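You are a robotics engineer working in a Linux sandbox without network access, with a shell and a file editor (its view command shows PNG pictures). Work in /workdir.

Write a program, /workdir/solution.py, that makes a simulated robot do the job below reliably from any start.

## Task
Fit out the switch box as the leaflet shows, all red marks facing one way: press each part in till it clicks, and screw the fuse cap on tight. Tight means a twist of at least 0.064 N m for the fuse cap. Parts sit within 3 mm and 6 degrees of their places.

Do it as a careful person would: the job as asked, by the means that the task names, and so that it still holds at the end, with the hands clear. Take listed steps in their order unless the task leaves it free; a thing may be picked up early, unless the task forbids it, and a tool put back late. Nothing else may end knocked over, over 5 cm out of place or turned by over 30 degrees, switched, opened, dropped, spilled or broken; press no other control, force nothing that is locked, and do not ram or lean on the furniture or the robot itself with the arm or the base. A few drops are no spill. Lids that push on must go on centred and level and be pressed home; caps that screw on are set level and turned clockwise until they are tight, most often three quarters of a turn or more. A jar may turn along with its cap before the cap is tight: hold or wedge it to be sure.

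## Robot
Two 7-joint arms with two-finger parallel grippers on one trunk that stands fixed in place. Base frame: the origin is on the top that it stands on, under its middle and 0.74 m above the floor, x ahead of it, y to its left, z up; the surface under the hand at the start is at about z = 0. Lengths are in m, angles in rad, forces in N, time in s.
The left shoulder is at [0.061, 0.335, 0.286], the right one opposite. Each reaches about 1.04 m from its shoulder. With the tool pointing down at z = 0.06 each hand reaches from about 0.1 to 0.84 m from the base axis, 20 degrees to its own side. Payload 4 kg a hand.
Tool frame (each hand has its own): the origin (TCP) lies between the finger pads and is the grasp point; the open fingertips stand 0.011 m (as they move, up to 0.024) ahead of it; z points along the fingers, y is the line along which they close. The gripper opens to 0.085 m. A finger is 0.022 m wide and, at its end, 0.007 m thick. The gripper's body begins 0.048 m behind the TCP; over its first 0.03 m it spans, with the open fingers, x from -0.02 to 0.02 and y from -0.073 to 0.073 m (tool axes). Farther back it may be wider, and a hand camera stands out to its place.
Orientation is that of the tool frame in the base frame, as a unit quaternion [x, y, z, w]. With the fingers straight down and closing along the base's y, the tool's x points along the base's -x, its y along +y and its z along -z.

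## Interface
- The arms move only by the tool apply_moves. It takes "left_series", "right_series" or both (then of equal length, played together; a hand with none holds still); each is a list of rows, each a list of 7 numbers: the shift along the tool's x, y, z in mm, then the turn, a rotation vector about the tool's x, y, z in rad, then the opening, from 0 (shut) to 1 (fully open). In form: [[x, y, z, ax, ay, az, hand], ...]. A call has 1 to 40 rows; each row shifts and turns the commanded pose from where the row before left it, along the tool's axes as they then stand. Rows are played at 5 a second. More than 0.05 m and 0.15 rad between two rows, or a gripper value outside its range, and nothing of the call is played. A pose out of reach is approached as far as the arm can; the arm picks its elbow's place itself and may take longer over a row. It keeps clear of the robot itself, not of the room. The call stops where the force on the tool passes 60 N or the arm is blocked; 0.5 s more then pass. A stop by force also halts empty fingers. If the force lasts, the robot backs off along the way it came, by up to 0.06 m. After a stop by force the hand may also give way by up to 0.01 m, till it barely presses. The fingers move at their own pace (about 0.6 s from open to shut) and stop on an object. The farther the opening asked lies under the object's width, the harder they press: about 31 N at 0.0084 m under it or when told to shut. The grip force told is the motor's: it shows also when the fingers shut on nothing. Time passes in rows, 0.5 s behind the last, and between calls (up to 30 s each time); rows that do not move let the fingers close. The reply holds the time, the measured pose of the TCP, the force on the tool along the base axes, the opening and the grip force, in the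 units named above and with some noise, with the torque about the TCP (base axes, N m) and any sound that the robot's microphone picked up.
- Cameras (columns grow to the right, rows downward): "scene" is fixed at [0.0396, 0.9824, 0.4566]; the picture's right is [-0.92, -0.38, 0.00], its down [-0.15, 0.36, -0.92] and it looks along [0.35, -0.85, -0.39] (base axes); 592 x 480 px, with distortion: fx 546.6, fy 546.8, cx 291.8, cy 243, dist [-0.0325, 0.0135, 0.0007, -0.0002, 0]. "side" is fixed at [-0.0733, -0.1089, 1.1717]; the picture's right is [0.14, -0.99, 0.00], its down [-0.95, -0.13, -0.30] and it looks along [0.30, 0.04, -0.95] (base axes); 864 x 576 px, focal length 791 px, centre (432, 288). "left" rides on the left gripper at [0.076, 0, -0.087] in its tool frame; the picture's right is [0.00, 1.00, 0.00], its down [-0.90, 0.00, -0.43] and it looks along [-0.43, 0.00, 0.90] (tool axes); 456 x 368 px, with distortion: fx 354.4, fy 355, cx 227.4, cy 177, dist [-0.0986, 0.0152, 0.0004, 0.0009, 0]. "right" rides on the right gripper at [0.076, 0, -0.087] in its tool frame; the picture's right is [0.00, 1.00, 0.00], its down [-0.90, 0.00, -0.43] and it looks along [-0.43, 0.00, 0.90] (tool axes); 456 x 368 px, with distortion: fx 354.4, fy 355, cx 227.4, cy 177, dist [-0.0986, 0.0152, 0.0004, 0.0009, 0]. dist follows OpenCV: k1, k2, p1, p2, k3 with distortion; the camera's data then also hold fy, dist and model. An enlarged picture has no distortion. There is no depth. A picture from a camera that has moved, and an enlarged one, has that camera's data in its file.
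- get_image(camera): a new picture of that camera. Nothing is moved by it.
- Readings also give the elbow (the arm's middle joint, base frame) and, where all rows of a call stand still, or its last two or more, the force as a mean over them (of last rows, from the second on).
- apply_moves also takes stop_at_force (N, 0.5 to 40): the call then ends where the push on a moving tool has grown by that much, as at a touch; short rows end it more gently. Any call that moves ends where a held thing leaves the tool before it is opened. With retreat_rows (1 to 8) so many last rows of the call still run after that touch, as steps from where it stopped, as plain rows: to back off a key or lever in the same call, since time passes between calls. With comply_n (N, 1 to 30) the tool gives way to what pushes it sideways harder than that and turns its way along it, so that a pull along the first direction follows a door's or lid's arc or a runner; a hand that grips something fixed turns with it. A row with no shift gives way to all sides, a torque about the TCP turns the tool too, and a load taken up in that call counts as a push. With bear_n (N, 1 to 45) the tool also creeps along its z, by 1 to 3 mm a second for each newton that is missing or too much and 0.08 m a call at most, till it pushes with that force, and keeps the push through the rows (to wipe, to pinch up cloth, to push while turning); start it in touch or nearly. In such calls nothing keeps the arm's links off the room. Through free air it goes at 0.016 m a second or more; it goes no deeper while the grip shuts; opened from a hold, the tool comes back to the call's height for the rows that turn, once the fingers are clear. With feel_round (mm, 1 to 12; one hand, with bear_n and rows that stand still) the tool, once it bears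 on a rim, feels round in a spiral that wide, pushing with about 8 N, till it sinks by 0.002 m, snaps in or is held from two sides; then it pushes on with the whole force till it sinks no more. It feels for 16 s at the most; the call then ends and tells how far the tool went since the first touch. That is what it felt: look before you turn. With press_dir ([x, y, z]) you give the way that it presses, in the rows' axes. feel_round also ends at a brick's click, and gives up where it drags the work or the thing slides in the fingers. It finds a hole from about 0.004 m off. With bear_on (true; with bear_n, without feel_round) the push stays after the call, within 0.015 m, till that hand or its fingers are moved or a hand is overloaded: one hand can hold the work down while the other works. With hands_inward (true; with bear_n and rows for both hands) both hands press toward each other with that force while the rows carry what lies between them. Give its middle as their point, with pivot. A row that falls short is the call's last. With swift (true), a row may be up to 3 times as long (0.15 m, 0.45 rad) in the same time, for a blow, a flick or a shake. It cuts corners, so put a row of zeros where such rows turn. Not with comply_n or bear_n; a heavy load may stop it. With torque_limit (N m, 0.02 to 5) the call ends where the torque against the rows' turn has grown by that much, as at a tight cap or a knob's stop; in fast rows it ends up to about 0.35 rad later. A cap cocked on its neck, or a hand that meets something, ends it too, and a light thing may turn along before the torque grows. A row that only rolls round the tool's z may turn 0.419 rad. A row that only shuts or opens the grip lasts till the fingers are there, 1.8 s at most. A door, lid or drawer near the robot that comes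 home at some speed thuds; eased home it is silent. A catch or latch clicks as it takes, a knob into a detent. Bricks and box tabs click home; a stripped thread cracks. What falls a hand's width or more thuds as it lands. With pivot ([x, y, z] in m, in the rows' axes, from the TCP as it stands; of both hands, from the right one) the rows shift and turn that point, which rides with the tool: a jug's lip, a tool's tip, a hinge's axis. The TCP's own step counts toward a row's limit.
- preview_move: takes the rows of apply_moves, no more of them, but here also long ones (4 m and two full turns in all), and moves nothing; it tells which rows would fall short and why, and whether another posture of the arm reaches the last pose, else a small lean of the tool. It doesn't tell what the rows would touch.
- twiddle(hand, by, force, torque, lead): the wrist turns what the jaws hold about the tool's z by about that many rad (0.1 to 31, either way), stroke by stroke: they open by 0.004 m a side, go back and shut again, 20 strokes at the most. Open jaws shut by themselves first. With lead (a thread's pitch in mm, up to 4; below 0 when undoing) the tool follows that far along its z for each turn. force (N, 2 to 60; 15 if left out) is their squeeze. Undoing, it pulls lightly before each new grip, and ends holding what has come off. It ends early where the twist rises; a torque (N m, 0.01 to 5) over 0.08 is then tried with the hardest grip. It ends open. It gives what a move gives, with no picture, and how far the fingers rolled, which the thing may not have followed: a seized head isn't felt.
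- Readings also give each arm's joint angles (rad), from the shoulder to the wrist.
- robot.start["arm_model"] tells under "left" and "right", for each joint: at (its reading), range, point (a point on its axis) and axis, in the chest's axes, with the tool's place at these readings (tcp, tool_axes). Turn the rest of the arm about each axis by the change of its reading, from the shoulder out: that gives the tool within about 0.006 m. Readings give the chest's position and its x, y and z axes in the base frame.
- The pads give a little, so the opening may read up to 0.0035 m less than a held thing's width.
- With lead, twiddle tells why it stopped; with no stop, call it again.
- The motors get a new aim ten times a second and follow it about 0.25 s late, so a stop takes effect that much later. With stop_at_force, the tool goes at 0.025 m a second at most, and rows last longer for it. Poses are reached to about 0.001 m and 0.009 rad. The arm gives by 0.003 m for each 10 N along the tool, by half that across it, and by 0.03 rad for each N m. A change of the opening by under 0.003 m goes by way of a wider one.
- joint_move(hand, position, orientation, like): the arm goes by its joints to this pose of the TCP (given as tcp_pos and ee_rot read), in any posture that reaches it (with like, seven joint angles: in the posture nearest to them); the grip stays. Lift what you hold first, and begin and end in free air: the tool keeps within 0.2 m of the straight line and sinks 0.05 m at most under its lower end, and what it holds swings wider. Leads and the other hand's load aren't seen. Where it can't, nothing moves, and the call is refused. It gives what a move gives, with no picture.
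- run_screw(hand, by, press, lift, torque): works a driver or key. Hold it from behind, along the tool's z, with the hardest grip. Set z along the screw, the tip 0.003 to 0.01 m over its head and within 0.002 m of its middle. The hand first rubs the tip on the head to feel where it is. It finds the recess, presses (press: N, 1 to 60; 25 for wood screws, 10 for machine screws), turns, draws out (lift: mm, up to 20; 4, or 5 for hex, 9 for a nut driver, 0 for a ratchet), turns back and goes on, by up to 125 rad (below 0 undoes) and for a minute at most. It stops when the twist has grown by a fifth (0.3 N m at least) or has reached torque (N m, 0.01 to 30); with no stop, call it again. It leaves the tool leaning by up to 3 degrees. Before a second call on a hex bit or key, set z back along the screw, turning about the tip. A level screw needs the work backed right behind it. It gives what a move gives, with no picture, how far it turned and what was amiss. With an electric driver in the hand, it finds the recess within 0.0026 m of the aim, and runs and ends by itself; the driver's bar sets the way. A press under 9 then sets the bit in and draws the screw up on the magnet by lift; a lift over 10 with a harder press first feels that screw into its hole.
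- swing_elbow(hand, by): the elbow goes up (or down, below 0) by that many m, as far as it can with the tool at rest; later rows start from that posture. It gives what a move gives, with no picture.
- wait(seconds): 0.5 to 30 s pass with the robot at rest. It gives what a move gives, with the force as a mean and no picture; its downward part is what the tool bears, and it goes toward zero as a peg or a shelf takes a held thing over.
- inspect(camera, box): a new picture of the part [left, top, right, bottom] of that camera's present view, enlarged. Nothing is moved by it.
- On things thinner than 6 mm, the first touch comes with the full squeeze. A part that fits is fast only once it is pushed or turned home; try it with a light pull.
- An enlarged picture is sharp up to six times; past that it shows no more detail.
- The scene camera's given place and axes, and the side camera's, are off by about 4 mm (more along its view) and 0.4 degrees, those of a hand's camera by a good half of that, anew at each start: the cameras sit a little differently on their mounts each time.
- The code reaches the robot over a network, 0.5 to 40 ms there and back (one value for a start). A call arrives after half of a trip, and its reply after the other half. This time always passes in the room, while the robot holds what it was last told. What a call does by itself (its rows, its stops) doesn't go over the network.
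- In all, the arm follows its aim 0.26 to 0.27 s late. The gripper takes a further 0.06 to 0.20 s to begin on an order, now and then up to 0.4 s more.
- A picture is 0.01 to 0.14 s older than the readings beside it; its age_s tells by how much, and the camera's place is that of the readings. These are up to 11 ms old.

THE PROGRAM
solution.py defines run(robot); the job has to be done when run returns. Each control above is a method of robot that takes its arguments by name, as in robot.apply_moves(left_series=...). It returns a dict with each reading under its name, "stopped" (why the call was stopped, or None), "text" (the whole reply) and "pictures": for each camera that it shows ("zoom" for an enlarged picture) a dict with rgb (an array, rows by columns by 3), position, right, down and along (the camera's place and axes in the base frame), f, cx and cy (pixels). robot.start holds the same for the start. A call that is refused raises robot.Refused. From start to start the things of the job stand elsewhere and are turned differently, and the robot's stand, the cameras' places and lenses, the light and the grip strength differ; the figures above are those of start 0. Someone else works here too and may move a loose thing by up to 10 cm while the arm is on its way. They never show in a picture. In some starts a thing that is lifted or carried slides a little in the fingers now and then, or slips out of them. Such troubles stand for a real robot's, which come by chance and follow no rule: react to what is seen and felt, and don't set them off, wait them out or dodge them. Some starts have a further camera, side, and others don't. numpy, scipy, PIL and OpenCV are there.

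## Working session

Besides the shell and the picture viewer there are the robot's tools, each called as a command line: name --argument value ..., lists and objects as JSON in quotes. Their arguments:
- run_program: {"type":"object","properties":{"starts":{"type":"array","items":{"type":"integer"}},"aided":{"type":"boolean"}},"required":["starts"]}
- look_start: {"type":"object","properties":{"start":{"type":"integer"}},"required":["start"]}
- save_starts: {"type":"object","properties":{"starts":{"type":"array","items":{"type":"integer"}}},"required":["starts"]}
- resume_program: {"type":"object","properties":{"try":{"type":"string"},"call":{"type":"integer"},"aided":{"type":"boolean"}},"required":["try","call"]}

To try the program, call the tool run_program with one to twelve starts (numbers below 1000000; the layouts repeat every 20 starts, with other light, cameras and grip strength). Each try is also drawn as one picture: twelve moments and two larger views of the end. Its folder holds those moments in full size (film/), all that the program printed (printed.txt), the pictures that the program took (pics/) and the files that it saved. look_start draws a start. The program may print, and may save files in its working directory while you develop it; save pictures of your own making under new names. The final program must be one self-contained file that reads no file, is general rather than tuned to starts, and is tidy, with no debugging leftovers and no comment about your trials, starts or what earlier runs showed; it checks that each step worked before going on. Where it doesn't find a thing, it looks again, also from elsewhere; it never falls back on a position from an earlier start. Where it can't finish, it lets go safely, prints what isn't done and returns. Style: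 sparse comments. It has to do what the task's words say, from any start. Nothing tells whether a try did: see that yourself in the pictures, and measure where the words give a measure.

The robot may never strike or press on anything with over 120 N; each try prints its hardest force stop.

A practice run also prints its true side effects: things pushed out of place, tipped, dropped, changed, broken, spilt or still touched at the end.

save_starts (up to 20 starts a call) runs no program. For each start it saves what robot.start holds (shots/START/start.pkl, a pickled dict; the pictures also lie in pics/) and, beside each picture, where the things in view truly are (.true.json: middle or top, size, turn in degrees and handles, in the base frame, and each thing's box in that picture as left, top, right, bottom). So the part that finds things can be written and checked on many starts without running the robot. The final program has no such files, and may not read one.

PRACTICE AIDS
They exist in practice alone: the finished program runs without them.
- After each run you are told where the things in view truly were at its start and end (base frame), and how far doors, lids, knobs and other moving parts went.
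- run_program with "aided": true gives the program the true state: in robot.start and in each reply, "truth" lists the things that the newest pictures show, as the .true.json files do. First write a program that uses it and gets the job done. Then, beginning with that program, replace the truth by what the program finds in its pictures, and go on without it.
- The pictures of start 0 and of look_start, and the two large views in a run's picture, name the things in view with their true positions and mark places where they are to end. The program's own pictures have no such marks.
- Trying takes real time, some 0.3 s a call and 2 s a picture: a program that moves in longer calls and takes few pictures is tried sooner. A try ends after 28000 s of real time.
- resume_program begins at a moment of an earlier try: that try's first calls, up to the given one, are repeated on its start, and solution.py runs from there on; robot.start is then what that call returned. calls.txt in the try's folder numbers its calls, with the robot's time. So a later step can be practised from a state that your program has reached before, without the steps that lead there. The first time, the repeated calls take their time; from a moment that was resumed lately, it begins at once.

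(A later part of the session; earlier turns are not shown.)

```bash
cd /workdir; cat src/scout.py src/room.py
```

```text
from plan import *

LOOKS = 40
BOX_TOP = 0.042
# Heights at which ground must be seen free to count as bare: some parts stand on thin pins.
LEVELS = (0.004, 0.022)


def cells(P):
    return tuple(np.moveaxis(((P - GROUND[0, 0]) / CELL)[..., :2].round().astype(int).clip(0, np.array(GROUND.shape[:2]) - 1), -1, 0))


def around(p, radius):
    return p + np.concatenate([level(ring(r, 12), 0) for r in np.arange(0, radius, 0.004)])


class Scout:
    """Finds things with the hand cameras and keeps track of them."""

    def __init__(self, room):
        self.room, self.wanted, self.box_used = room, dict(PARTS), False
        self.doubt()

    def doubt(self, spot=None):
        """Forgets which ground was seen bare, so that it is looked over anew, first round the spot."""
        self.clear = np.zeros((*GROUND.shape[:2], len(LEVELS)), bool)
        self.odd, self.interest = np.zeros(GROUND.shape[:2], np.float32), np.ones(GROUND.shape[:2], np.float32)
        self.box_looks = []
        if spot is not None:
            self.odd += np.exp(-np.linalg.norm(GROUND - spot * (X + Y), axis=2) / 0.08)

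    def look(self, arm, P=None, pad=0, at=None):
        """A picture in which all known things but the one looked at count as being in the way."""
        view = arm.picture(P, pad)
        others = [thing for thing in self.room.things + [arm.held] if thing and thing is not at and thing.solid]
        view.blockers = [(gripper(arm.gap, False), arm.T, 0.001)] + [(thing.shape, thing.T, -0.0005) for thing in others]
        for shape, T, _ in view.blockers[:1] + [(t.shape, t.T, 0) for t in others if t.kind in ('trunk', 'arm base') or t is arm.held]:
            view.open[view.cover(shape, T, int(view.f / 100))] = 0
        if self.box_used and at is not self.room.box:
            view.account_for(self.room.box.shape, self.room.box.T)
        return view

    def visit(self, spot, distance, arms=None, eyes=()):
        """Brings a camera to where it sees the spot well, from another side than the given eyes."""
        room, found, tries = self.room, [], 0
        R = np.array([rot(Z, turn) @ rot(Y, lean) @ DOWN for turn in np.arange(24) * np.pi / 12 for lean in (0, 0.25, -0.25)])
        for arm in arms or room.arms:
            for far in (1, 1.25, 1.6):
                T = np.array([pose(r, spot - r @ (arm.camera[:3, 3] + arm.camera[:3, 2] * distance * far)) for r in R])
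                T = aloft(T, arm.outline())
                q, valid = arm.chain.solve(T)
                eye = (T @ arm.camera)[:, :3, 3]
                cost = 0.3 * np.abs(q - arm.q).max(1) + 4 * np.arccos(-T[:, 2, 2].clip(-1, 1)) + 3 * (far - 1) + (arm is not room.active)
                cost += 5 * max(np.linalg.norm(spot[:2] - arm.chain.shoulder[:2]) - 0.55, 0)
                cost += sum(3 * np.maximum(unit((eye - spot)[:, :2]) @ unit((other - spot)[:2]), 0) for other in eyes)
                found += [(cost[i], arm, T[i], q[i], eye[i]) for i in np.flatnonzero(valid)]
        target = spot + level(ring(0.03, 6), 0.01)
        for i, (cost, arm, T, q, eye) in enumerate(found):
            hidden = sum(t.shape.hides(apply(inv(t.T), target), apply(inv(t.T), eye)).mean() for t in room.of('leaflet', 'trunk', 'arm base'))
            found[i] = cost + 8 * hidden, arm, T, q
        for _, arm, T, q in sorted(found, key=lambda option: option[0]):
            if room.spare(arm, q[None], arm.outline())[0] > 0.025:
                try:
                    room.travel(arm, T)
                    return arm
                except Trouble:
                    tries += 1
                    if tries > 3:
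                        raise
        raise Trouble('no place to look from')

    def survey(self):
        """Looks all round with both hands and finds the table, the leaflet, the box and the trays."""
        room, views = self.room, {}
        room.things = room.of('trunk', 'arm base')
        for arm in room.arms:
            arm.line(lifted(arm.T, 0.36 - arm.T[2, 3]))
        for arm, y in zip(room.arms, (0.28, -0.25)):
            T = np.array([pose(R @ DOWN, (0.3, y, 0.36)) for R in rot(Z, np.arange(5) * np.pi / 2.5)])
            q, valid = arm.chain.solve(T)
            views[arm] = []
            for i in np.argsort(-q[:, 6] * arm.q[6]):
                if valid[i] and room.route(arm, T[i]):
                    room.move(arm, T[i])
                    views[arm].append(self.look(arm))
        every = sum(views.values(), [])
        room.table, top = find_table(every)
        leaflet = Thing('leaflet', find_leaflet(every, room.table, top))
        room.box = Thing('box', find_box(SHAPES['box'], every, GROUND[::5, ::5][self.inside(GROUND[::5, ::5])]))
        room.things += [leaflet, room.box]
        room.choose_homes()
        for arm in room.arms[::-1]:
            self.calibrate(arm)
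            for view in views[arm]:
                view.correct(arm.mount, arm.gain)
        leaflet.T = refine(leaflet.shape, every, leaflet.T, FLAT, (8, 5, 3, 2))
        room.things += [Thing('tray', T) for T in find_trays(every)]
        if room.of('tray'):
            T = np.array([tray.T @ pose(R, 0.004 * Z) for tray in room.of('tray') for R in rot(Z, np.arange(4) * np.pi / 2)])
            rack = refine(SHAPES['rack'], every, search(SHAPES['rack'], every, T, 0.006, True, 2)[0][0], FLAT)
            room.things.append(Thing('rack', rack))
        self.expect()
        for view in every:
            self.note(view)

    def expect(self):
        """Supposes missing parts that are hard to spot to be at their places on the rack."""
        for rack, (kind, at) in itertools.product(self.room.of('rack'), RACK_PLACES):
            guess = Thing(kind, rack.T @ pose(p=np.multiply(at, MM)), 0.6)
            if kind in self.missing() and all(np.linalg.norm(part.middle - guess.middle) > 0.03 for part in self.room.of(kind)):
                self.room.things.append(guess)

    def calibrate(self, arm):
        """Measures how the arm's camera sits on its mount and how it shows colours, by the box seen from all sides."""
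        box = self.room.box
        for _ in range(4):
            views = []
            for distance in (0.42, 0.3, 0.42, 0.3):
                self.visit(box.middle, distance, [arm], [view.eye for view in views])
                views.append(self.look(arm, box.corners, 0.015, box))
            starts = [refine(box.shape, views, box.T @ pose(R), FLAT, (8, 5, 3)) for R in rot(Z, np.array([0, np.pi]))]
            T, mount = calibrate(box.shape, views, max(starts, key=lambda T: support(box.shape, views, T, 0.003)), FLAT)
            if min(support(box.shape, [view], T)[0] for view in views) > BOX_SEEN:
                box.T, arm.mount, arm.gain = T, mount, BOX_COLOUR / top_colour(box.shape, views, T)
                return
            self.find_box(arm)
        raise Trouble('the box was not made out')

    def find_box(self, arm):
        box, eyes = self.room.box, []
        for _ in range(3):
            self.visit(box.middle, 0.42, [arm], eyes)
            view = self.look(arm, at=box)
            eyes.append(view.eye)
            T = find_box(box.shape, [view], GROUND[::3, ::3][np.linalg.norm(GROUND[::3, ::3] - box.middle, axis=2) < 0.2])
            if support(box.shape, [view], T, 0.002)[0] > BOX_SEEN:
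                box.T = T
                return self.room.choose_homes()
        raise Trouble('the box was not found')

    def track_box(self, arm):
        """Measures where the box stands now; finds it anew, from higher up, if it has been moved."""
        box = self.room.box
        view = self.look(arm, at=box)
        T = refine(box.shape, [view], box.T, (0.003, 0.003, 1e-4, 1e-4, 1e-4, 0.01))
        there = support(box.shape, [view], T)[0] > BOX_SEEN
        if there:
            box.T = T
        else:
            self.find_box(arm)
        return there

    def inside(self, P):
        return ((P[..., :2] > self.room.table[0] + 0.02) & (P[..., :2] < self.room.table[1] - 0.02)).all(-1)

    def missing(self):
        return [kind for kind, count in self.wanted.items() if sum(part.sure for part in self.room.of(kind)) < count]

    def kinds(self, framing):
        """What an unknown thing may be. The fuse is too plain to be looked for unless it is missing."""
        return [kind for kind, count in self.wanted.items()
                if count and (kind == 'frame') == framing and not (kind == 'fuse' and self.room.of(kind))]

    def fresh(self, view, framing):
        """The patches in the view that nothing known explains and where no other view showed bare ground."""
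        for P in blobs(view, unclaimed(view, self.room.things), framing):
            inside = self.inside(P)
            if inside.mean() > 0.5:
                covered = [np.unique(np.c_[cells(view.ground(view.project(P[inside]), z))], axis=0) for z in LEVELS]
                if framing or any((~self.clear[(*covered[k].T, k)]).sum() > 2 for k in range(len(LEVELS))):
                    yield P[inside]

    def note(self, view):
        """Marks the ground that shows bare or odd, and drops parts that prove not to be there."""
        ground = bare(view) & (view.open > 0)
        for part in self.room.of(*PARTS):
            if part.kind not in ('frame', 'fuse') and view.pick(ground, apply(part.T, part.shape.spot)).mean() > 0.75:
                self.forget(part)
        size = int(0.005 * view.f / view.eye[2]) | 1
        self.clear |= view.pick(cv2.erode(np.uint8(ground), np.ones((size, size))), GROUND[:, :, None] + np.outer(LEVELS, Z)) > 0
        for P in self.fresh(view, False):
            self.odd[cells(P)] = 1

    def forget(self, part):
        if part in self.room.things:
            self.room.things.remove(part)
        if part.sure:
            self.doubt(part.middle)
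        else:
            self.clear[np.linalg.norm(GROUND - part.middle * (X + Y), axis=2) < 0.025] = True

    def settled(self, part):
        """The part set level on what it stands on, if it stands."""
        view, shape, floor, found = part.views[-1], part.shape, self.room.floor(part.middle), []
        if part.kind in ('fuse', 'frame') and part.T[:3, 2] @ (2 * Z - unit(part.middle)) < 0:
            part.T = overturned(shape, part.T)
        R = rot(Z, np.arctan2(part.T[1, 0], part.T[0, 0]))
        for z in (0.054, 0.042, 0.023, 0.011, 0.004, 0) if part.upright else ():
            T = pose(R, view.ground(view.project(part.middle), z + shape.middle[2]) - R @ shape.middle)
            foot = apply(T, shape.cloud[shape.cloud[:, 2] < MM])
            borne = any(((t.distance(foot - MM * Z) < 0) & (t.distance(foot + MM * Z) > 0)).any() for t in self.room.of('tray', 'rack', 'box'))
            if abs(z - part.T[2, 3]) < 0.012 and (borne or z == floor):
                found.append(judged(part.kind, T, part.views, FLAT))
        low = part.corners[:, 2].min() - floor
        if not found and len(part.views) == 1 and abs(low) < 0.008:
            part.T = shifted(part.T, view.ground(view.project(part.middle), part.middle[2] - low) - part.middle)
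        part = next((thing for thing in found if thing.fit > max(t.fit for t in found + [part] * int(low > 0)) - 0.06), part)
        if part.kind == 'knob':
            part.T = striped(part.T, view)
        return part

    def make_out(self, views, P, kinds, earlier=(), floors=(0.002,)):
        """The part at the points P that is neither a known thing nor a piece of the box, if there is one."""
        view, box = views[-1], self.room.box
        boxless = unclaimed(view, [thing for thing in self.room.things if thing is not box])
        free = boxless & unclaimed(view, [box])

        def new(kind, T):
            P, share = skin(SHAPES[kind], T, view)
            on_top = (view.pick(boxless, P) & (P[:, 2] > BOX_TOP) & (box.distance(P) > 0)) @ share > 0.4
            return view.pick(free, P) @ share > 0.3 or on_top and novelty(SHAPES[kind], view, T) > 0.1

        part = identify(views, P, kinds, new, earlier, floors)
        if part and (box.distance(part.middle[None] * (X + Y) + 0.02 * Z)[0] > 0 or new(part.kind, part.T)):
            return self.settled(part)

    def scan_box(self):
        """Looks for a missing part on top of the box."""
        box, eyes = self.room.box, list(self.box_looks)
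        self.box_looks.append(box.middle)
        arm = self.visit(box.middle + 0.03 * Z, 0.32, eyes=eyes)
        if self.track_box(arm):
            view = self.look(arm, box.corners, 0.02)
            self.box_looks[-1] = view.eye
            top = apply(box.T, np.mgrid[-100:101:3, -80:81:3, 60:61].reshape(3, -1).T * MM)
            part = self.make_out([view], top, self.missing(), floors=(BOX_TOP + 0.003,))
            self.room.things += [part] if part and part.fit > 0.5 else []
        self.scan(arm)

    def scan(self, arm):
        """Looks at the ground under the camera and, while parts are missing, makes out whatever is new on it."""
        room, view = self.room, self.look(arm)
        self.note(view)
        whole = cv2.erode(np.uint8(~view.cover(*view.blockers[0][:2], int(view.f / 100))), np.ones((9, 9)), borderValue=0)
        self.interest[view.pick(cv2.erode(whole * view.open, np.ones((45, 45)), borderValue=0), GROUND) > 0] *= 0.2
        for framing in (True, False):
            for P in self.fresh(view, framing):
                if not set(self.missing()) & set(self.kinds(framing)) or not framing and not view.pick(whole, P).all():
                    continue
                close, area = view if framing else self.look(arm, P, 0.03), view.scale(P.mean(0)) ** -2
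                for _ in range(3):
                    part = self.make_out([close], P, self.kinds(framing))
                    if not part or part.fit < 0.45:
                        break
                    room.things.append(part)
                    P = P[~close.pick(close.cover(part.shape, part.T, int(close.f / 150)), P)]
                    if not part.solid or len(P) * area < (300 if framing else 100) * MM ** 2:
                        break

    def examine(self, arm, part):
        """Looks closely at a part and puts what is really there in its place, if anything is."""
        view, framing = self.look(arm, part.corners, 0.02, part), part.kind == 'frame'
        self.room.things.remove(part)
        raised = part.corners[:, 2].min() > 0.02
        P = apply(part.T, part.shape.spot) if framing else around(part.middle, 0.025 if raised else 0.015)
        floors = (0.03, BOX_TOP + 0.002, 0.056) if raised else (0.002,)
        seen = self.make_out([view], P, self.kinds(framing), [part], floors)
        if seen and not seen.sure and part.views:
            both = self.make_out(part.views[-2:] + [view], P, self.kinds(framing), [part, seen], floors)
            if not both or both.fit > min(seen.fit - 0.1, 0.62) and verdict(both.shape, [view], both.T)[0] > 0.5:
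                seen = both
        if not seen or seen.fit < 0.52:
            self.forget(part)
            return None
        if seen.kind == part.kind:
            if seen.kind == 'fuse' and seen.T[:3, 2] @ part.T[:3, 2] < 0:
                seen.T = overturned(seen.shape, seen.T)
            seen.T = min(twins(seen.shape, seen.T, True), key=lambda T: np.abs(T - part.T).sum())
            seen.sure |= part.sure and seen.fit > 0.8
        seen.failed, seen.looks = part.failed, part.looks
        self.room.things.append(seen)
        return seen

    def unknown(self):
        """For each ground cell, how much it is worth a look."""
        unknown = np.uint8(self.inside(GROUND) & ~self.clear.all(2))
        for thing in self.room.things:
            if thing.kind != 'tray':
                for points, _ in thing.shape.solids:
                    hull = cv2.convexHull(np.int32(cells(apply(thing.T, points * MM))[::-1]).T.copy())
                    cv2.polylines(cv2.fillConvexPoly(unknown, hull, 0), [hull], True, 0, 5)
        return cv2.morphologyEx(unknown, cv2.MORPH_OPEN, np.ones((2, 2))) * self.interest

    def look_on(self):
        """Takes the most telling look: at a doubtful part, else at odd or unseen ground. If none is left, doubts all."""
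        room, missing, unknown = self.room, self.missing(), self.unknown()
        odd, unseen = (cv2.GaussianBlur(m, (0, 0), 6) * 72 * np.pi for m in (unknown * self.odd, unknown))
        unsure = [part for part in room.of(*PARTS) if not part.sure and part.looks < 4]
        part = max(unsure, key=lambda part: part.fit + 0.2 * (part.kind in missing), default=None)
        if part and (odd.max() < 5 or part.kind in missing):
            part.looks += 1
            arm = self.visit(part.middle, 0.3 if part.kind == 'frame' else 0.25, eyes=[view.eye for view in part.views])
            self.examine(arm, part)
            self.scan(arm)
        elif self.box_used and len(self.box_looks) < sum((self.odd[cells(room.box.middle)] > 0.08, odd.max() < 5, unseen.max() < 5)):
            self.scan_box()
        elif unseen.max() > 5:
            spot = GROUND.reshape(-1, 3)[np.argmax(odd if odd.max() >= 5 else unseen)]
            self.interest[np.linalg.norm(GROUND - spot, axis=2) < 0.06] *= 0.3
            self.scan(self.visit(np.r_[spot[:2].clip(*room.table + [[0.12], [-0.12]]), 0], 0.34))
        else:
            room.things = [thing for thing in room.things if thing.sure]
            for part in room.of(*PARTS):
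                part.sure, part.looks = False, 0
            self.doubt()
            self.expect()

    def seek(self, kind=None):
        """Looks about till all parts are known for sure, though not for long once the given kind is."""
        for look in range(LOOKS):
            if not self.missing():
                self.room.things = [thing for thing in self.room.things if thing.sure]
            if not self.missing() or look > 8 and any(part.sure for part in self.room.of(kind)):
                return
            with contextlib.suppress(Trouble):
                self.look_on()
from arm import *

HIGH = 0.125
# The robot refuses to bring its arms closer together than this.
ARMS_APART = 0.011
SHELF_DEPTH, SHELF_HEIGHT = 0.25, 0.75


def carried(T, P):
    return P @ T[..., :3, :3].swapaxes(-1, -2) + T[..., None, :3, 3]


def backed(T, distance):
    return T @ pose(p=-distance * Z)


def lifted(T, height):
    T = T.copy()
    T[..., 2, 3] += height
    return T


def aloft(T, outline):
    """The tool's poses raised till hand and load pass over all that lies on the table."""
    return lifted(T, np.maximum(HIGH - carried(T, outline)[..., 2].min(-1), 0))


def shortest(length, passable):
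    """The shortest way from node 0 to node 1 by passable edges, which are only checked as needed."""
    passable = functools.lru_cache(None)(passable)
    for _ in range(400):
        way, before = [0], dijkstra(length, indices=1, return_predecessors=True)[1]
        while before[way[-1]] >= 0:
            way.append(before[way[-1]])
        blocked = next((edge for edge in zip(way, way[1:]) if not passable(*edge)), None)
        if not blocked:
            return way if way[-1] == 1 else None
        length[blocked] = length[blocked[::-1]] = np.inf


class Room:
    """What stands where, and how the arms get about in it."""

    def __init__(self, robot):
        self.readings = dict(robot.start, clicks=0)
        self.arms = [Arm(robot, hand, self.readings) for hand in ('left', 'right')]
        self.things = [Thing('trunk', np.eye(4))] + [Thing('arm base', pose(p=arm.chain.shoulder * (X + Y))) for arm in self.arms]
        self.table, self.box, self.active = np.array([[-1.0, -1], [1, 1]]), None, self.arms[0]

    @property
    def clicks(self):
        return self.readings['clicks']

    def of(self, *kinds):
        return [thing for thing in self.things if thing.kind in kinds]

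    def floor(self, p):
        return 0.004 * any(np.abs(apply(inv(tray.T), p)).max() < 0.155 for tray in self.of('tray'))

    def on_box(self, part):
        P = apply(inv(self.box.T) @ part.T, part.shape.cloud)
        return ((np.abs(P[:, :2]) < (0.095, 0.075)).all(1) & (P[:, 2] > 0.02)).any()

    def other(self, arm):
        return self.arms[arm is self.arms[0]]

    def spare(self, arm, q, outline):
        """For each posture, the least distance from walls, tall things and the robot itself."""
        other = self.other(arm)
        balls, T = arm.body(q)
        P = np.concatenate([balls[:, 5:-2], carried(T, outline)], 1)
        r = np.r_[BALLS[5:-2, 5], np.zeros(len(outline))]
        x, y, z = np.moveaxis(P, 2, 0)
        (_, right), (back, left) = self.table
        room = [back - 0.01 - x, y - right - 0.01, left + 0.05 - y, np.maximum(back - SHELF_DEPTH - x, SHELF_HEIGHT - z), z - 0.03 + (r == 0)]
        for thing in self.of('leaflet', 'trunk'):
            room.append(thing.distance(P.reshape(-1, 3)).reshape(x.shape))
        there = other.body((other.q if other.home is None else other.home[1])[None])[0][0]
        apart = (np.linalg.norm(P[:, :, None] - there, axis=3) - BALLS[:, 5]).min(2)
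        room.append(apart - ARMS_APART * (apart - r < ARMS_APART))
        room.append((np.linalg.norm(P[:, :, None] - balls[:, None, :8], axis=3) - BALLS[:8, 5]).min(2) - 0.015 + (np.arange(len(r)) < 8))
        return (np.min(room, 0) - r).min(1)

    def clearance(self, T, gap, skip=None):
        """The least distance of the gripper at pose T from the table and the things on it."""
        hand = gripper(gap)
        points = apply(T, hand.cloud)
        least = points[:, 2].min()
        for thing in self.things:
            if thing is not skip and thing.solid and np.linalg.norm(thing.middle - T[:3, 3]) < thing.shape.radius + 0.26:
                P = apply(inv(T) @ thing.T, thing.shape.cloud)
                P = P[((P > hand.corners.min(0) - 0.01) & (P < hand.corners.max(0) + 0.01)).all(1)]
                near = points[np.linalg.norm(points - thing.middle, axis=1) < thing.shape.radius + 0.01]
                least = min(least, hand.distance(P).min(initial=1), thing.distance(near).min(initial=1))
        return least

    def passable(self, arm, a, b, outline, leeway):
        """Whether the straight way between two postures is clear, or at least not much tighter than its ends."""
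        way = np.linspace(a, b, int(np.abs(b - a).max() / 0.08) + 3)
        P = carried(arm.body(way)[1], outline)
        bow, low = np.linalg.norm(P[:, 0] - np.linspace(P[0, 0], P[-1, 0], len(P)), axis=1).max(), P[..., 2].min(1)
        if bow > 0.19 or low.min() < max(min(HIGH, low[0], low[-1]) - 0.02, min(low[0], low[-1]) - 0.045):
            return False
        spare = self.spare(arm, way, outline)
        return spare.min() > min(0.02, spare[0] - leeway, spare[-1] - leeway)

    def route(self, arm, T, refused=()):
        """A short clear way by the joints to pose T, as poses with their postures, with no leg like a refused one."""
        chain, outline, rng = arm.chain, arm.outline(), np.random.default_rng(0)
        ends = np.array([arm.T, T] + [lifted(end, h) for end in (arm.T, T) for h in (0.08, 0.18)])
        known, valid = chain.solve(ends)
        if not valid[1]:
            return None
        known[0], valid[0] = arm.q, True
        hubs = np.tile(chain.solve(pose(DOWN, chain.shoulder + [0.3, 0, 0.04])[None])[0], (9, 1))
        hubs[:, 0], hubs[:, 6] = np.linspace(-2, 2, 9), known[:2, 6].mean()
        for count, leeway in ((0, 0.003), (100, 0.003), (300, 0.012)):
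            mixed = rng.dirichlet([1, 1, 1], count) @ [*known[:2], hubs[4]] + rng.normal(0, [0.5, 0.3, 0, 0.3, 0.1, 0.3, 0.2], (count, 7))
            q = np.r_[known[valid], hubs, mixed.clip(*(chain.range + [0.1, -0.1]).T)]
            poses = np.r_[ends[valid], arm.body(q[valid.sum():])[1]]
            keep = (self.spare(arm, q, outline) > 0.02) & (carried(poses, outline)[..., 2].min(1) > HIGH - 0.001)
            keep[:valid.sum()] = True
            q, poses = q[keep], poses[keep]
            length = np.abs(q[:, None] - q).max(2) + 0.3
            for a, b in refused:
                length[np.ix_(np.abs(q - a).max(1) < 0.25, np.abs(q - b).max(1) < 0.25)] = np.inf
            way = shortest(np.maximum(length, length.T), lambda i, j: self.passable(arm, q[i], q[j], outline, leeway))
            if way:
                return [(poses[i], q[i]) for i in way[1:]]

    def rise(self, arm):
        T = aloft(arm.aim, arm.outline())
        if T[2, 3] > arm.aim[2, 3] + 0.003 and arm.line(T):
            raise Trouble(arm.readings['stopped'])

    def move(self, arm, T):
        self.rise(arm)
        refused = []
        while len(refused) < 10 and (way := self.route(arm, T, refused)):
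            try:
                for stop, q in way:
                    arm.go(stop, q)
                return
            except Refusal:
                refused.append((arm.q, q))
        raise Trouble('no clear way')

    def park(self, arm):
        if arm.home is not None and np.abs(arm.q - arm.home[1]).max() > 0.1:
            self.move(arm, arm.home[0])

    def travel(self, arm, T):
        """Brings the tool to T from above, with the other arm out of the way."""
        self.park(self.other(arm))
        self.active = arm
        above = aloft(T, arm.outline())
        self.move(arm, above)
        if above[2, 3] > T[2, 3] + 0.001:
            arm.go(T)

    def choose_homes(self):
        for arm, side in zip(self.arms, (1, -1)):
            R = rot(Z, side * np.linspace(0, 1.6, 17))
            T = np.array([pose(turn @ rot(Z, np.pi) @ DOWN, arm.chain.shoulder + turn @ [0.26, 0, 0.04]) for turn in R])
            q, valid = arm.chain.solve(T)
            away = np.minimum(np.linalg.norm(T[:, :2, 3] - self.box.middle[:2], axis=1), 0.5) - 0.001 * np.arange(len(T))
            k = np.argmax(away - 10 * np.maximum(0.04 - self.spare(arm, q, arm.outline()), 0) - 10 * ~valid)
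            arm.home = T[k], q[k]
```

```bash
cd /workdir; cat src/arm.py src/parts.py src/see.py src/hand.py; my/mk.sh dev
```

```text
from see import *
from kin import *

STILL = [0, 0, 0, 0, 0, 0]
SLIP_ALARM = 'left the tool'
THREAD = 2
# Balls that cover an arm: shares of foot, shoulder, elbow, wrist and TCP, and radius.
BALLS = np.array([[1 - s, s, 0, 0, 0, 0.055] for s in (0.2, 0.45, 0.7, 1)] + [[0, 1 - s, s, 0, 0, 0.06] for s in np.arange(1, 7) / 6]
                 + [[0, 0, 1 - s, s, 0, 0.055] for s in np.arange(1, 6) / 5] + [[0, 0, 0, 1 - s, s, 0.05] for s in (0.2, 0.4)]
                 + [[0, 0, 0, 0.35, 0.65, 0.11], [0, 0, 0, 0.05, 0.95, 0.07]])


class Trouble(Exception):
    pass


class Refusal(Trouble):
    pass


class Arm:
    """One arm with its gripper and camera."""

    def __init__(self, robot, hand, readings):
        self.robot, self.hand, self.readings = robot, hand, readings
        self.chain = Chain(robot.start['arm_model'][hand], np.array(robot.start['chest position']))
        self.lens = robot.start['pictures'][hand]
        self.camera, self.mount, self.gain = inv(self.T) @ View(self.lens).given, np.eye(4), np.ones(3)
        self.aim, self.opening, self.home = self.T, WIDEST, None
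        self.held = self.grasp = self.origin = None

    def read(self, name):
        return np.array(self.readings[f'{self.hand}_{name}'])

    @property
    def T(self):
        return pose(Rot.from_quat(self.read('ee_rot')).as_matrix(), self.read('tcp_pos'))

    @property
    def q(self):
        return self.read('joint angles')

    @property
    def gap(self):
        return float(self.read('finger_gap'))

    @property
    def span(self):
        return width(self.held, self.grasp)

    @property
    def holding(self):
        return bool(self.held) and self.gap > max(self.span - 0.009, 0.0012)

    def call(self, control, **arguments):
        """Runs a control, counts the latches heard to take or give, and tells why it stopped, if it did."""
        try:
            reply = getattr(self.robot, control)(**arguments)
        except self.robot.Refused as refusal:
            raise Refusal(f'{control} refused: {refusal}') from None
        self.readings.update(reply)
        heard = ' '.join(line for line in reply['text'].splitlines() if line.startswith('heard'))
        self.readings['clicks'] += heard.count('snap') - heard.count('pop')
        if self.held:
            self.held.T = self.T @ inv(self.grasp)
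            if not self.holding:
                self.aim = self.T
                raise Trouble(f'the {self.held.kind} slipped out of the fingers')
        return reply['stopped']

    def rows(self, rows, **options):
        series = [[*map(float, row), self.opening / WIDEST] for row in rows]
        stopped = self.call('apply_moves', **{f'{self.hand}_series': series}, **options)
        for row in rows:
            self.aim = self.aim @ pose(Rot.from_rotvec(row[3:]).as_matrix(), np.array(row[:3]) * MM)
        if stopped or 'bear_n' in options:
            self.aim = self.T
        return stopped

    def line(self, T, step=0.03, **options):
        D = inv(self.aim) @ T
        turn = rotvec(D[:3, :3])
        n = min(int(max(np.linalg.norm(D[:3, 3]) / step, np.linalg.norm(turn) / 0.14)) + 1, 40)
        stopped = self.rows([[*Rot.from_rotvec(-turn * i / n).apply(D[:3, 3]) / n / MM, *turn / n] for i in range(n)], **options)
        return self.line(T, step, **options) if SLIP_ALARM in (stopped or '') else stopped

    def bear(self, force, rows=6, **options):
        """Pushes straight down, giving way sideways unless other options are given."""
        self.rows([STILL] * rows, bear_n=force, press_dir=(-self.T[2, :3]).tolist(), **options or {'comply_n': 1})

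    def grip(self, opening):
        if opening != self.opening:
            self.opening = float(np.clip(opening, 0, WIDEST))
            self.rows([STILL])

    def twiddle(self, by, force, **options):
        stopped = self.call('twiddle', hand=self.hand, by=by, force=force, lead=THREAD * np.sign(by), **options)
        self.aim, self.opening = self.T, self.gap
        return stopped

    def go(self, T, q=None):
        if q is None:
            (q,), (valid,) = self.chain.solve(T[None])
            if not valid:
                raise Trouble('out of reach')
        stopped = self.call('joint_move', hand=self.hand, position=T[:3, 3].tolist(), like=q.tolist(),
                            orientation=Rot.from_matrix(T[:3, :3]).as_quat().tolist())
        self.aim = self.T if stopped else T
        if SLIP_ALARM in (stopped or ''):
            self.go(T, q)
        elif stopped:
            raise Trouble(stopped)

    def picture(self, P=None, pad=0):
        """An undistorted picture of the whole view, or an enlarged one of the points P."""
        size = np.array(self.lens['rgb'].shape[1::-1])
        low, high = np.zeros(2), size
        if P is not None:
            c = apply(inv(self.T @ self.camera @ self.mount), P)
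            x = np.clip(c[:, :2] / c[:, 2:], -1, 1)
            uv = x * (1 + self.lens.get('dist', [0])[0] * (x ** 2).sum(1, keepdims=True)) * self.lens['f'] + [self.lens['cx'], self.lens['cy']]
            pad = pad / c[:, 2].mean() * self.lens['f']
            low, high = np.clip(uv.min(0) - pad, 0, size - 40), np.clip(uv.max(0) + pad, 40, size)
        return View(self.robot.inspect(camera=self.hand, box=[int(v) for v in (*low, *high)])['pictures']['zoom'], self.mount, self.gain)

    def body(self, q):
        """The centres of the arm's balls and the tool's poses in postures q."""
        L = self.chain.links(q)
        T = L[:, 6] @ self.chain.tool
        joints = [L[:, j, :3, :3] @ self.chain.point[j] + L[:, j, :3, 3] for j in (1, 3, 5)]
        return BALLS[:, :5] @ np.stack([joints[0] * (X + Y), *joints, T[:, :3, 3]], 1), T

    def outline(self):
        """Points on the gripper and on what it holds, in the tool's frame."""
        cloud = gripper(self.gap).cloud
        return np.r_[cloud, apply(inv(self.grasp), self.held.shape.corners)] if self.held else cloud
from geom import *

SLOT_X, SLOT_Y = (-62.5, -37.5, 0, 50), (42, -42)
RACK_PLACES = (('fuse', (61, -95, 0)), ('frame', (-42, 15, 7)), ('frame', (-42, 100, 7)))
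BAR, KNOB_RIBS = 5.7 * MM, 12
THREE_PINS, TWO_PINS = ((3.9, (0, 11.1)), (2.9, (9.55, -11.1)), (2.9, (-9.55, -11.1))), ((2.9, (9.55, 0)), (2.9, (-9.55, 0)))


def module(width, paint):
    return [(block(width, 45, 18.2, 30), paint), (block(width - 4.4, 40, 0, 18.2), 'black')]


def holes(pattern, z):
    return [(level(ring(r, 16), z, at), 'hole') for r, at in pattern]


def pins(pattern, z):
    return [(lathe((r - 0.4, 0), (r - 0.4, z), at=at, n=12), 'brass') for r, at in pattern]


def switch(width):
    rocker, mark = block(width - 5, 36, 30, 31), level(rect(10, 6), 0, (0, 12))
    rocker[4:, 2], mark[:, 2] = 32.6 + 0.075 * rocker[4:, 1], 32.7 + 0.075 * mark[:, 1]
    return Shape(module(width, 'white') + [(rocker, 'white')], [(mark, 'red')])


def dial():
    dots = [(level(ring(1.15, 8), 30, (19.7 * np.sin(a), 19.7 * np.cos(a))), 'black') for a in np.arange(1, 6) * np.pi / 3.5]
    return Shape(module(49.2, 'white') + [(lathe((3, 30), (3, 41)), 'steel')], dots + [(level(ring(1.9, 12), 30, (0, 19.8)), 'red')])


def rack():
    solids = [(block(7, 154, 0, 7, (x, 57)), 'grey') for x in (-102, 18)] + [(lathe((9.1, 0), (9.1, 12.2), at=RACK_PLACES[0][1][:2]), 'black')]
    stands = ((-92, THREE_PINS), (-7, TWO_PINS))
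    return Shape(solids + [(block(49.6, 47.6, 0, 19.3, (x, -95)), 'grey') for x, _ in stands],
                 [(outline + [x, -95, 0], paint) for x, pattern in stands for outline, paint in holes(pattern, 19.3)], 1.5)


def leaflet():
    sheet, prop = (np.array([(x, y, z) for x in (-w, w) for y, z in side])
                   for w, side in ((210, ((0, 0), (2, 0), (191, 265), (193, 265))), (208, ((4, 0), (193, 0), (193, 260)))))
    return Shape([(sheet, 'white'), (prop, 'unknown')], step=4)


SHAPES = {
    'box': Shape([(block(199, 159, 0, 42), 'slate'), (block(14, 15, 14, 28, (0, 87)), 'black')],
                 [(level(rect(46.3 if x >= 0 else 21.3, 41), 42, (x, y)), 'black') for x in SLOT_X for y in SLOT_Y], 2.5),
    'pilot lamp': Shape(module(24.2, 'white') + [(block(15.7, 29.8, 30, 33), 'red')], symmetry=2),
    'narrow switch': switch(24.2),
    'wide switch': switch(49.2),
    'three-pin socket': Shape(module(49.3, 'cream'), holes(THREE_PINS, 30)),
    'two-pin socket': Shape(module(49.3, 'grey'), holes(TWO_PINS, 30), symmetry=2),
    'fan regulator': dial(),
    'fuse holder': Shape(module(24.0, 'black') + [(lathe((6.7, 30), (6.7, 36)), 'brass')], holes([(4.4, (0, 0))], 36), symmetry=2),
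    'frame': Shape([(block(163, 5.7, 0, 10, (0, y)), 'brown') for y in (-26.7, 26.7)]
                   + [(block(5.7, 54, 0, 9.8, (x, 0)), 'brown') for x in (-78.65, 78.65)], step=1.5, symmetry=2),
    'fuse': Shape([(lathe((3.05, 0), (3.05, 31.7), n=16), 'steel')], symmetry=12),
    'knob': Shape([(lathe((14.9, 0), (14.9, 12), (14.3, 15.3), (13.3, 16.5), n=32), 'lead')], [(level(rect(3, 10.7), 16.9, (0, 6.7)), 'red')]),
    'fuse cap': Shape([(lathe((11, 0), (11, 18.5), (9, 20), n=32), 'black')], [(level(ring(6.1, 16), 20), 'yellow')], symmetry=12),
    'adaptor': Shape([(block(39.8, 41.8, 16.5, 48, r=2.6), 'white')] + pins(THREE_PINS, 16.5), holes(THREE_PINS, 48)),
    'night lamp': Shape([(block(40, 33.8, 16, 36, r=2.6), 'white'), (lathe((14, 36), (15.2, 47), (12.6, 55.6), (6.6, 61)), 'green')]
                        + pins(TWO_PINS, 16), symmetry=2),
    'tray': Shape([(block(292, 302, 0, 4), 'blue')] + [(block(290, 9, 0, 16, (0, y)), 'blue') for y in (-155.5, 155.5)]
                  + [(block(9, 300, 0, 16, (x, 0)), 'blue') for x in (-150.5, 150.5)], step=2.5, symmetry=2),
    'rack': rack(),
    'leaflet': leaflet(),
    'trunk': Shape([(points, 'unknown') for points in (lathe((51, 0), (51, 46)), lathe((40, 46), (40, 92)), block(190, 60, 90, 112, (-23, 0)),
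                    np.r_[level(ring(19, 12), 110, (-8, 0)), level(ring(19, 12), 800, (-215, 0))])], step=3),
    'arm base': Shape([(lathe((52, 0), (56, 340), n=12), 'unknown')], step=3),
}
from hand import *

PARTS = {'pilot lamp': 1, 'narrow switch': 2, 'three-pin socket': 1, 'fan regulator': 1, 'fuse holder': 1, 'two-pin socket': 1,
         'wide switch': 1, 'frame': 2, 'fuse': 1, 'knob': 1, 'fuse cap': 1, 'adaptor': 1, 'night lamp': 1}
FREE = (0.004, 0.004, 0.004, 0.15, 0.15, 0.15)
LEVEL = (0.004, 0.004, 0.003, 1e-4, 1e-4, 0.1)
FINE = (2, 1.2, 0.7, 0.5)


class Thing:
    def __init__(self, kind, T, fit=1.0, views=()):
        self.kind, self.shape, self.T, self.fit, self.views = kind, SHAPES[kind], T, fit, list(views)
        self.sure = fit > (0.9, 0.78 if self.standing else 1, 0.68, 0.63)[len(views)]
        self.worth, self.looks, self.failed = 0, 0, []

    @property
    def middle(self):
        return apply(self.T, self.shape.middle)

    @property
    def corners(self):
        return apply(self.T, self.shape.corners)

    @property
    def upright(self):
        return self.T[2, 2] > 0.996

    @property
    def standing(self):
        """Whether it is upright and near the ground, as most parts are."""
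        return self.upright and self.T[2, 3] < 0.02

    @property
    def solid(self):
        return self.sure or self.fit > 0.62

    def distance(self, P):
        return self.shape.distance(apply(inv(self.T), P))

    def failures(self, arm, G):
        """How often a grasp like each of G has gone wrong with this arm."""
        return sum((np.abs(self.T @ G - T)[:, :3, :3].max((1, 2)) < 0.3) * 1.0 for by, T in self.failed if by is arm)


def judged(kind, T, views, slack, axes=np.eye(3)):
    """The thing of this kind that fits the pictures best near pose T. A frame's brown is too like wood to count in full."""
    T = refine(SHAPES[kind], views, T, slack, FINE, axes)
    fit, area, share = verdict(SHAPES[kind], views, T)
    fit *= 1.17 if kind == 'frame' else 1
    thing = Thing(kind, T, fit * min(1, 0.4 + 0.7 * share), views)
    thing.worth = (fit - (0.55 if thing.upright else 0.58)) * area
    return thing


def bare(view):
    wood, blue, brown = (LIKENESS[view.colour, PAINT[p]] for p in ('wood', 'blue', 'brown'))
    seam = np.minimum(*(cv2.dilate(m, np.ones((5, 5))) for m in (wood, blue))) > 0.5
    return seam | (wood + blue > 0.3) & (brown < 0.7)


def unclaimed(view, things):
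    free = view.open > 0
    for thing in things:
        if thing.kind != 'tray':
            margin = 0.015 if thing.kind in ('leaflet', 'trunk', 'arm base') else 0.003
            claimed = view.cover(thing.shape, thing.T, 1 + int(margin * view.f / view.eye[2]))
            if thing.kind == 'rack':
                claimed &= np.max([LIKENESS[view.colour, PAINT[p]] for p in ('cream', 'red', 'green', 'yellow', 'brown')], 0) < 0.95
            free &= ~claimed
    return free


def skin(shape, T, view):
    """Points just under the faces that the view shows, and the share of each."""
    i, area = shape.spots_seen(apply(inv(T), view.eye))
    return apply(T, shape.spot[i] - 0.0015 * shape.normal[i]), area / max(area.sum(), 1)


def blobs(view, free, framing):
    """Points, a little above the ground, of each patch of the free pixels that is frame-coloured, or else not bare."""
    size = int(np.clip(0.003 * view.f / view.eye[2], 2, 9))
    odd = ~bare(view) & free & ((LIKENESS[view.colour, PAINT['brown']] > 0.7) == framing)
    odd = cv2.morphologyEx(np.uint8(odd), cv2.MORPH_OPEN, np.ones((size, size)))
    _, label = cv2.connectedComponents(cv2.dilate(odd, np.ones((size * (12 if framing else 1),) * 2)))
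    label *= odd
    for k in 1 + np.argsort(-np.bincount(label.ravel())[1:]):
        P = view.ground(np.argwhere(label == k)[:, ::-1].astype(float), 0.015)
        if len(P) / view.scale(P.mean(0)) ** 2 > (300 if framing else 50) * MM ** 2:
            yield P


def guesses(views, P, kinds, upright, floors):
    """Kinds and poses of what shows at the points P and rests at one of the heights, the likeliest first."""
    found, view = [], views[-1]
    for kind in kinds:
        shape, step = SHAPES[kind], 0.003 if kind == 'fuse' else 0.008 if kind == 'frame' and not upright else 0.005
        places = np.concatenate([view.ground(view.project(P), z + shape.middle[2]) * (X + Y) + z * Z for z in floors])
        if kind == 'frame':
            places = (places[::len(places) // 100 + 1, None] + np.r_[level(ring(0.027, 16), 0), level(ring(0.027, 16), 0.009)]).reshape(-1, 3)
        places = np.unique((places / [step, step, MM]).round(), axis=0) * [step, step, MM]
        R = turns(shape, step, upright)
        T, score = search(shape, views, resting(shape, R, np.random.default_rng(0).permutation(places)[:500000 // len(R)]), step, upright)
        found += [(s / shape.radius, kind, guess) for s, guess in zip(score, T)]
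    return [guess[1:] for guess in sorted(found, key=lambda guess: -guess[0])]


def identify(views, P, kinds, new, earlier, floors):
    """The new thing that best explains what shows at the points P, standing if it can be; None if there is none."""
    best = None
    for upright, slack in ((True, LEVEL), (False, FREE)):
        starts = itertools.islice((guess for guess in guesses(views, P, kinds, upright, floors) if new(*guess)), 10)
        things = [thing for thing in (judged(*guess, views, slack) for guess in starts) if new(thing.kind, thing.T)]
        for thing in earlier:
            if thing.upright == upright:
                things.append(judged(thing.kind, thing.T, views, slack))
                things[-1].worth += 0.03 * abs(things[-1].worth)
        if things:
            top = max(things, key=lambda thing: thing.worth)
            if top.shape.symmetry == 1:
                things += [judged(top.kind, top.T @ pose(rot(Z, k * np.pi / 2)), views, slack) for k in (1, 2, 3)]
            best = max(things + [best] * bool(best), key=lambda thing: thing.worth)
        if best and best.standing and best.fit > 0.8:
            break
    return best


def striped(T, view):
    """The knob's pose turned to where its red stripe points."""
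    face = np.c_[np.mgrid[-13:13:0.2, -13:13:0.2].reshape(2, -1).T * MM, np.full(130 ** 2, 0.0169)]
    red = face[LIKENESS[view.pick(view.colour, apply(T, face)), PAINT['red']] > 0.5, :2]
    if len(red) < 300:
        return T
    axis = np.linalg.eigh(np.cov(red.T))[1][:, 1]
    x, y = axis * np.sign(axis @ red.mean(0))
    return T @ pose(rot(Z, np.arctan2(-x, y)))


def overturned(shape, T):
    return T @ pose(rot(X, np.pi), 2 * shape.middle[2] * Z)


def twins(shape, T, fine=False):
    """The poses in which the shape looks as at T."""
    n = 360 if fine and shape.symmetry > 2 else shape.symmetry
    return np.array([T @ pose(R) for R in rot(Z, np.arange(n) * 2 * np.pi / n)])
from find import *

DOWN = np.diag([-1.0, 1, -1])
WIDEST = 0.085


def tip(gap):
    """How far the fingertips stand ahead of the TCP."""
    return np.sqrt(0.05715 ** 2 - (gap / 2 - 0.0049) ** 2) - 0.0325


@functools.lru_cache(None)
def gripper_mm(gap, whole):
    g, t = gap / 2, tip(gap * MM) / MM
    link = ((g + 2, t - 37.5), (g + 15, t - 32), (g + 32, t - 46), (61 + g / 4, -62), (61 + g / 4, -88), (10, -88), (10, -50))
    finger = [block(22, 6.5, t - 37.5, t, (0, g + 3.25)), block(14, 7, t - 37.5, t - 6.5, (0, g + 10)),
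              np.array([(x, y, z) for x in (-18, 18) for y, z in link])]
    body = [block(42, 84, -105, -48), lathe((39, -140), (39, -100), n=12), lathe((48, -250), (48, -140), n=12),
            block(24, 34, -125, -83, (-45, 0)), block(66, 28, -122, -83, (66, 0)), block(44, 86, -170, -136, (56, 0))]
    shape = Shape([(s, 'black') for s in finger + [s * [1, -1, 1] for s in finger] + body * whole], step=10)
    rims = np.array([(x, side * (g + y), t) for x in (-11, -5.5, 0, 5.5, 11) for y in (0, 6.5) for side in (-1, 1)])
    shape.cloud = np.r_[rims * MM, shape.corners, shape.cloud]
    return shape


def gripper(gap, whole=True):
    return gripper_mm(int(round(gap / MM)), whole)


def width(part, grasp):
    """The width of the part where the fingers close on it."""
    x, y, _ = apply(inv(grasp), np.r_[part.shape.corners, part.shape.cloud]).T
    return np.ptp(y[(np.abs(x) < 0.012) & (np.abs(y) < 0.035)])
```

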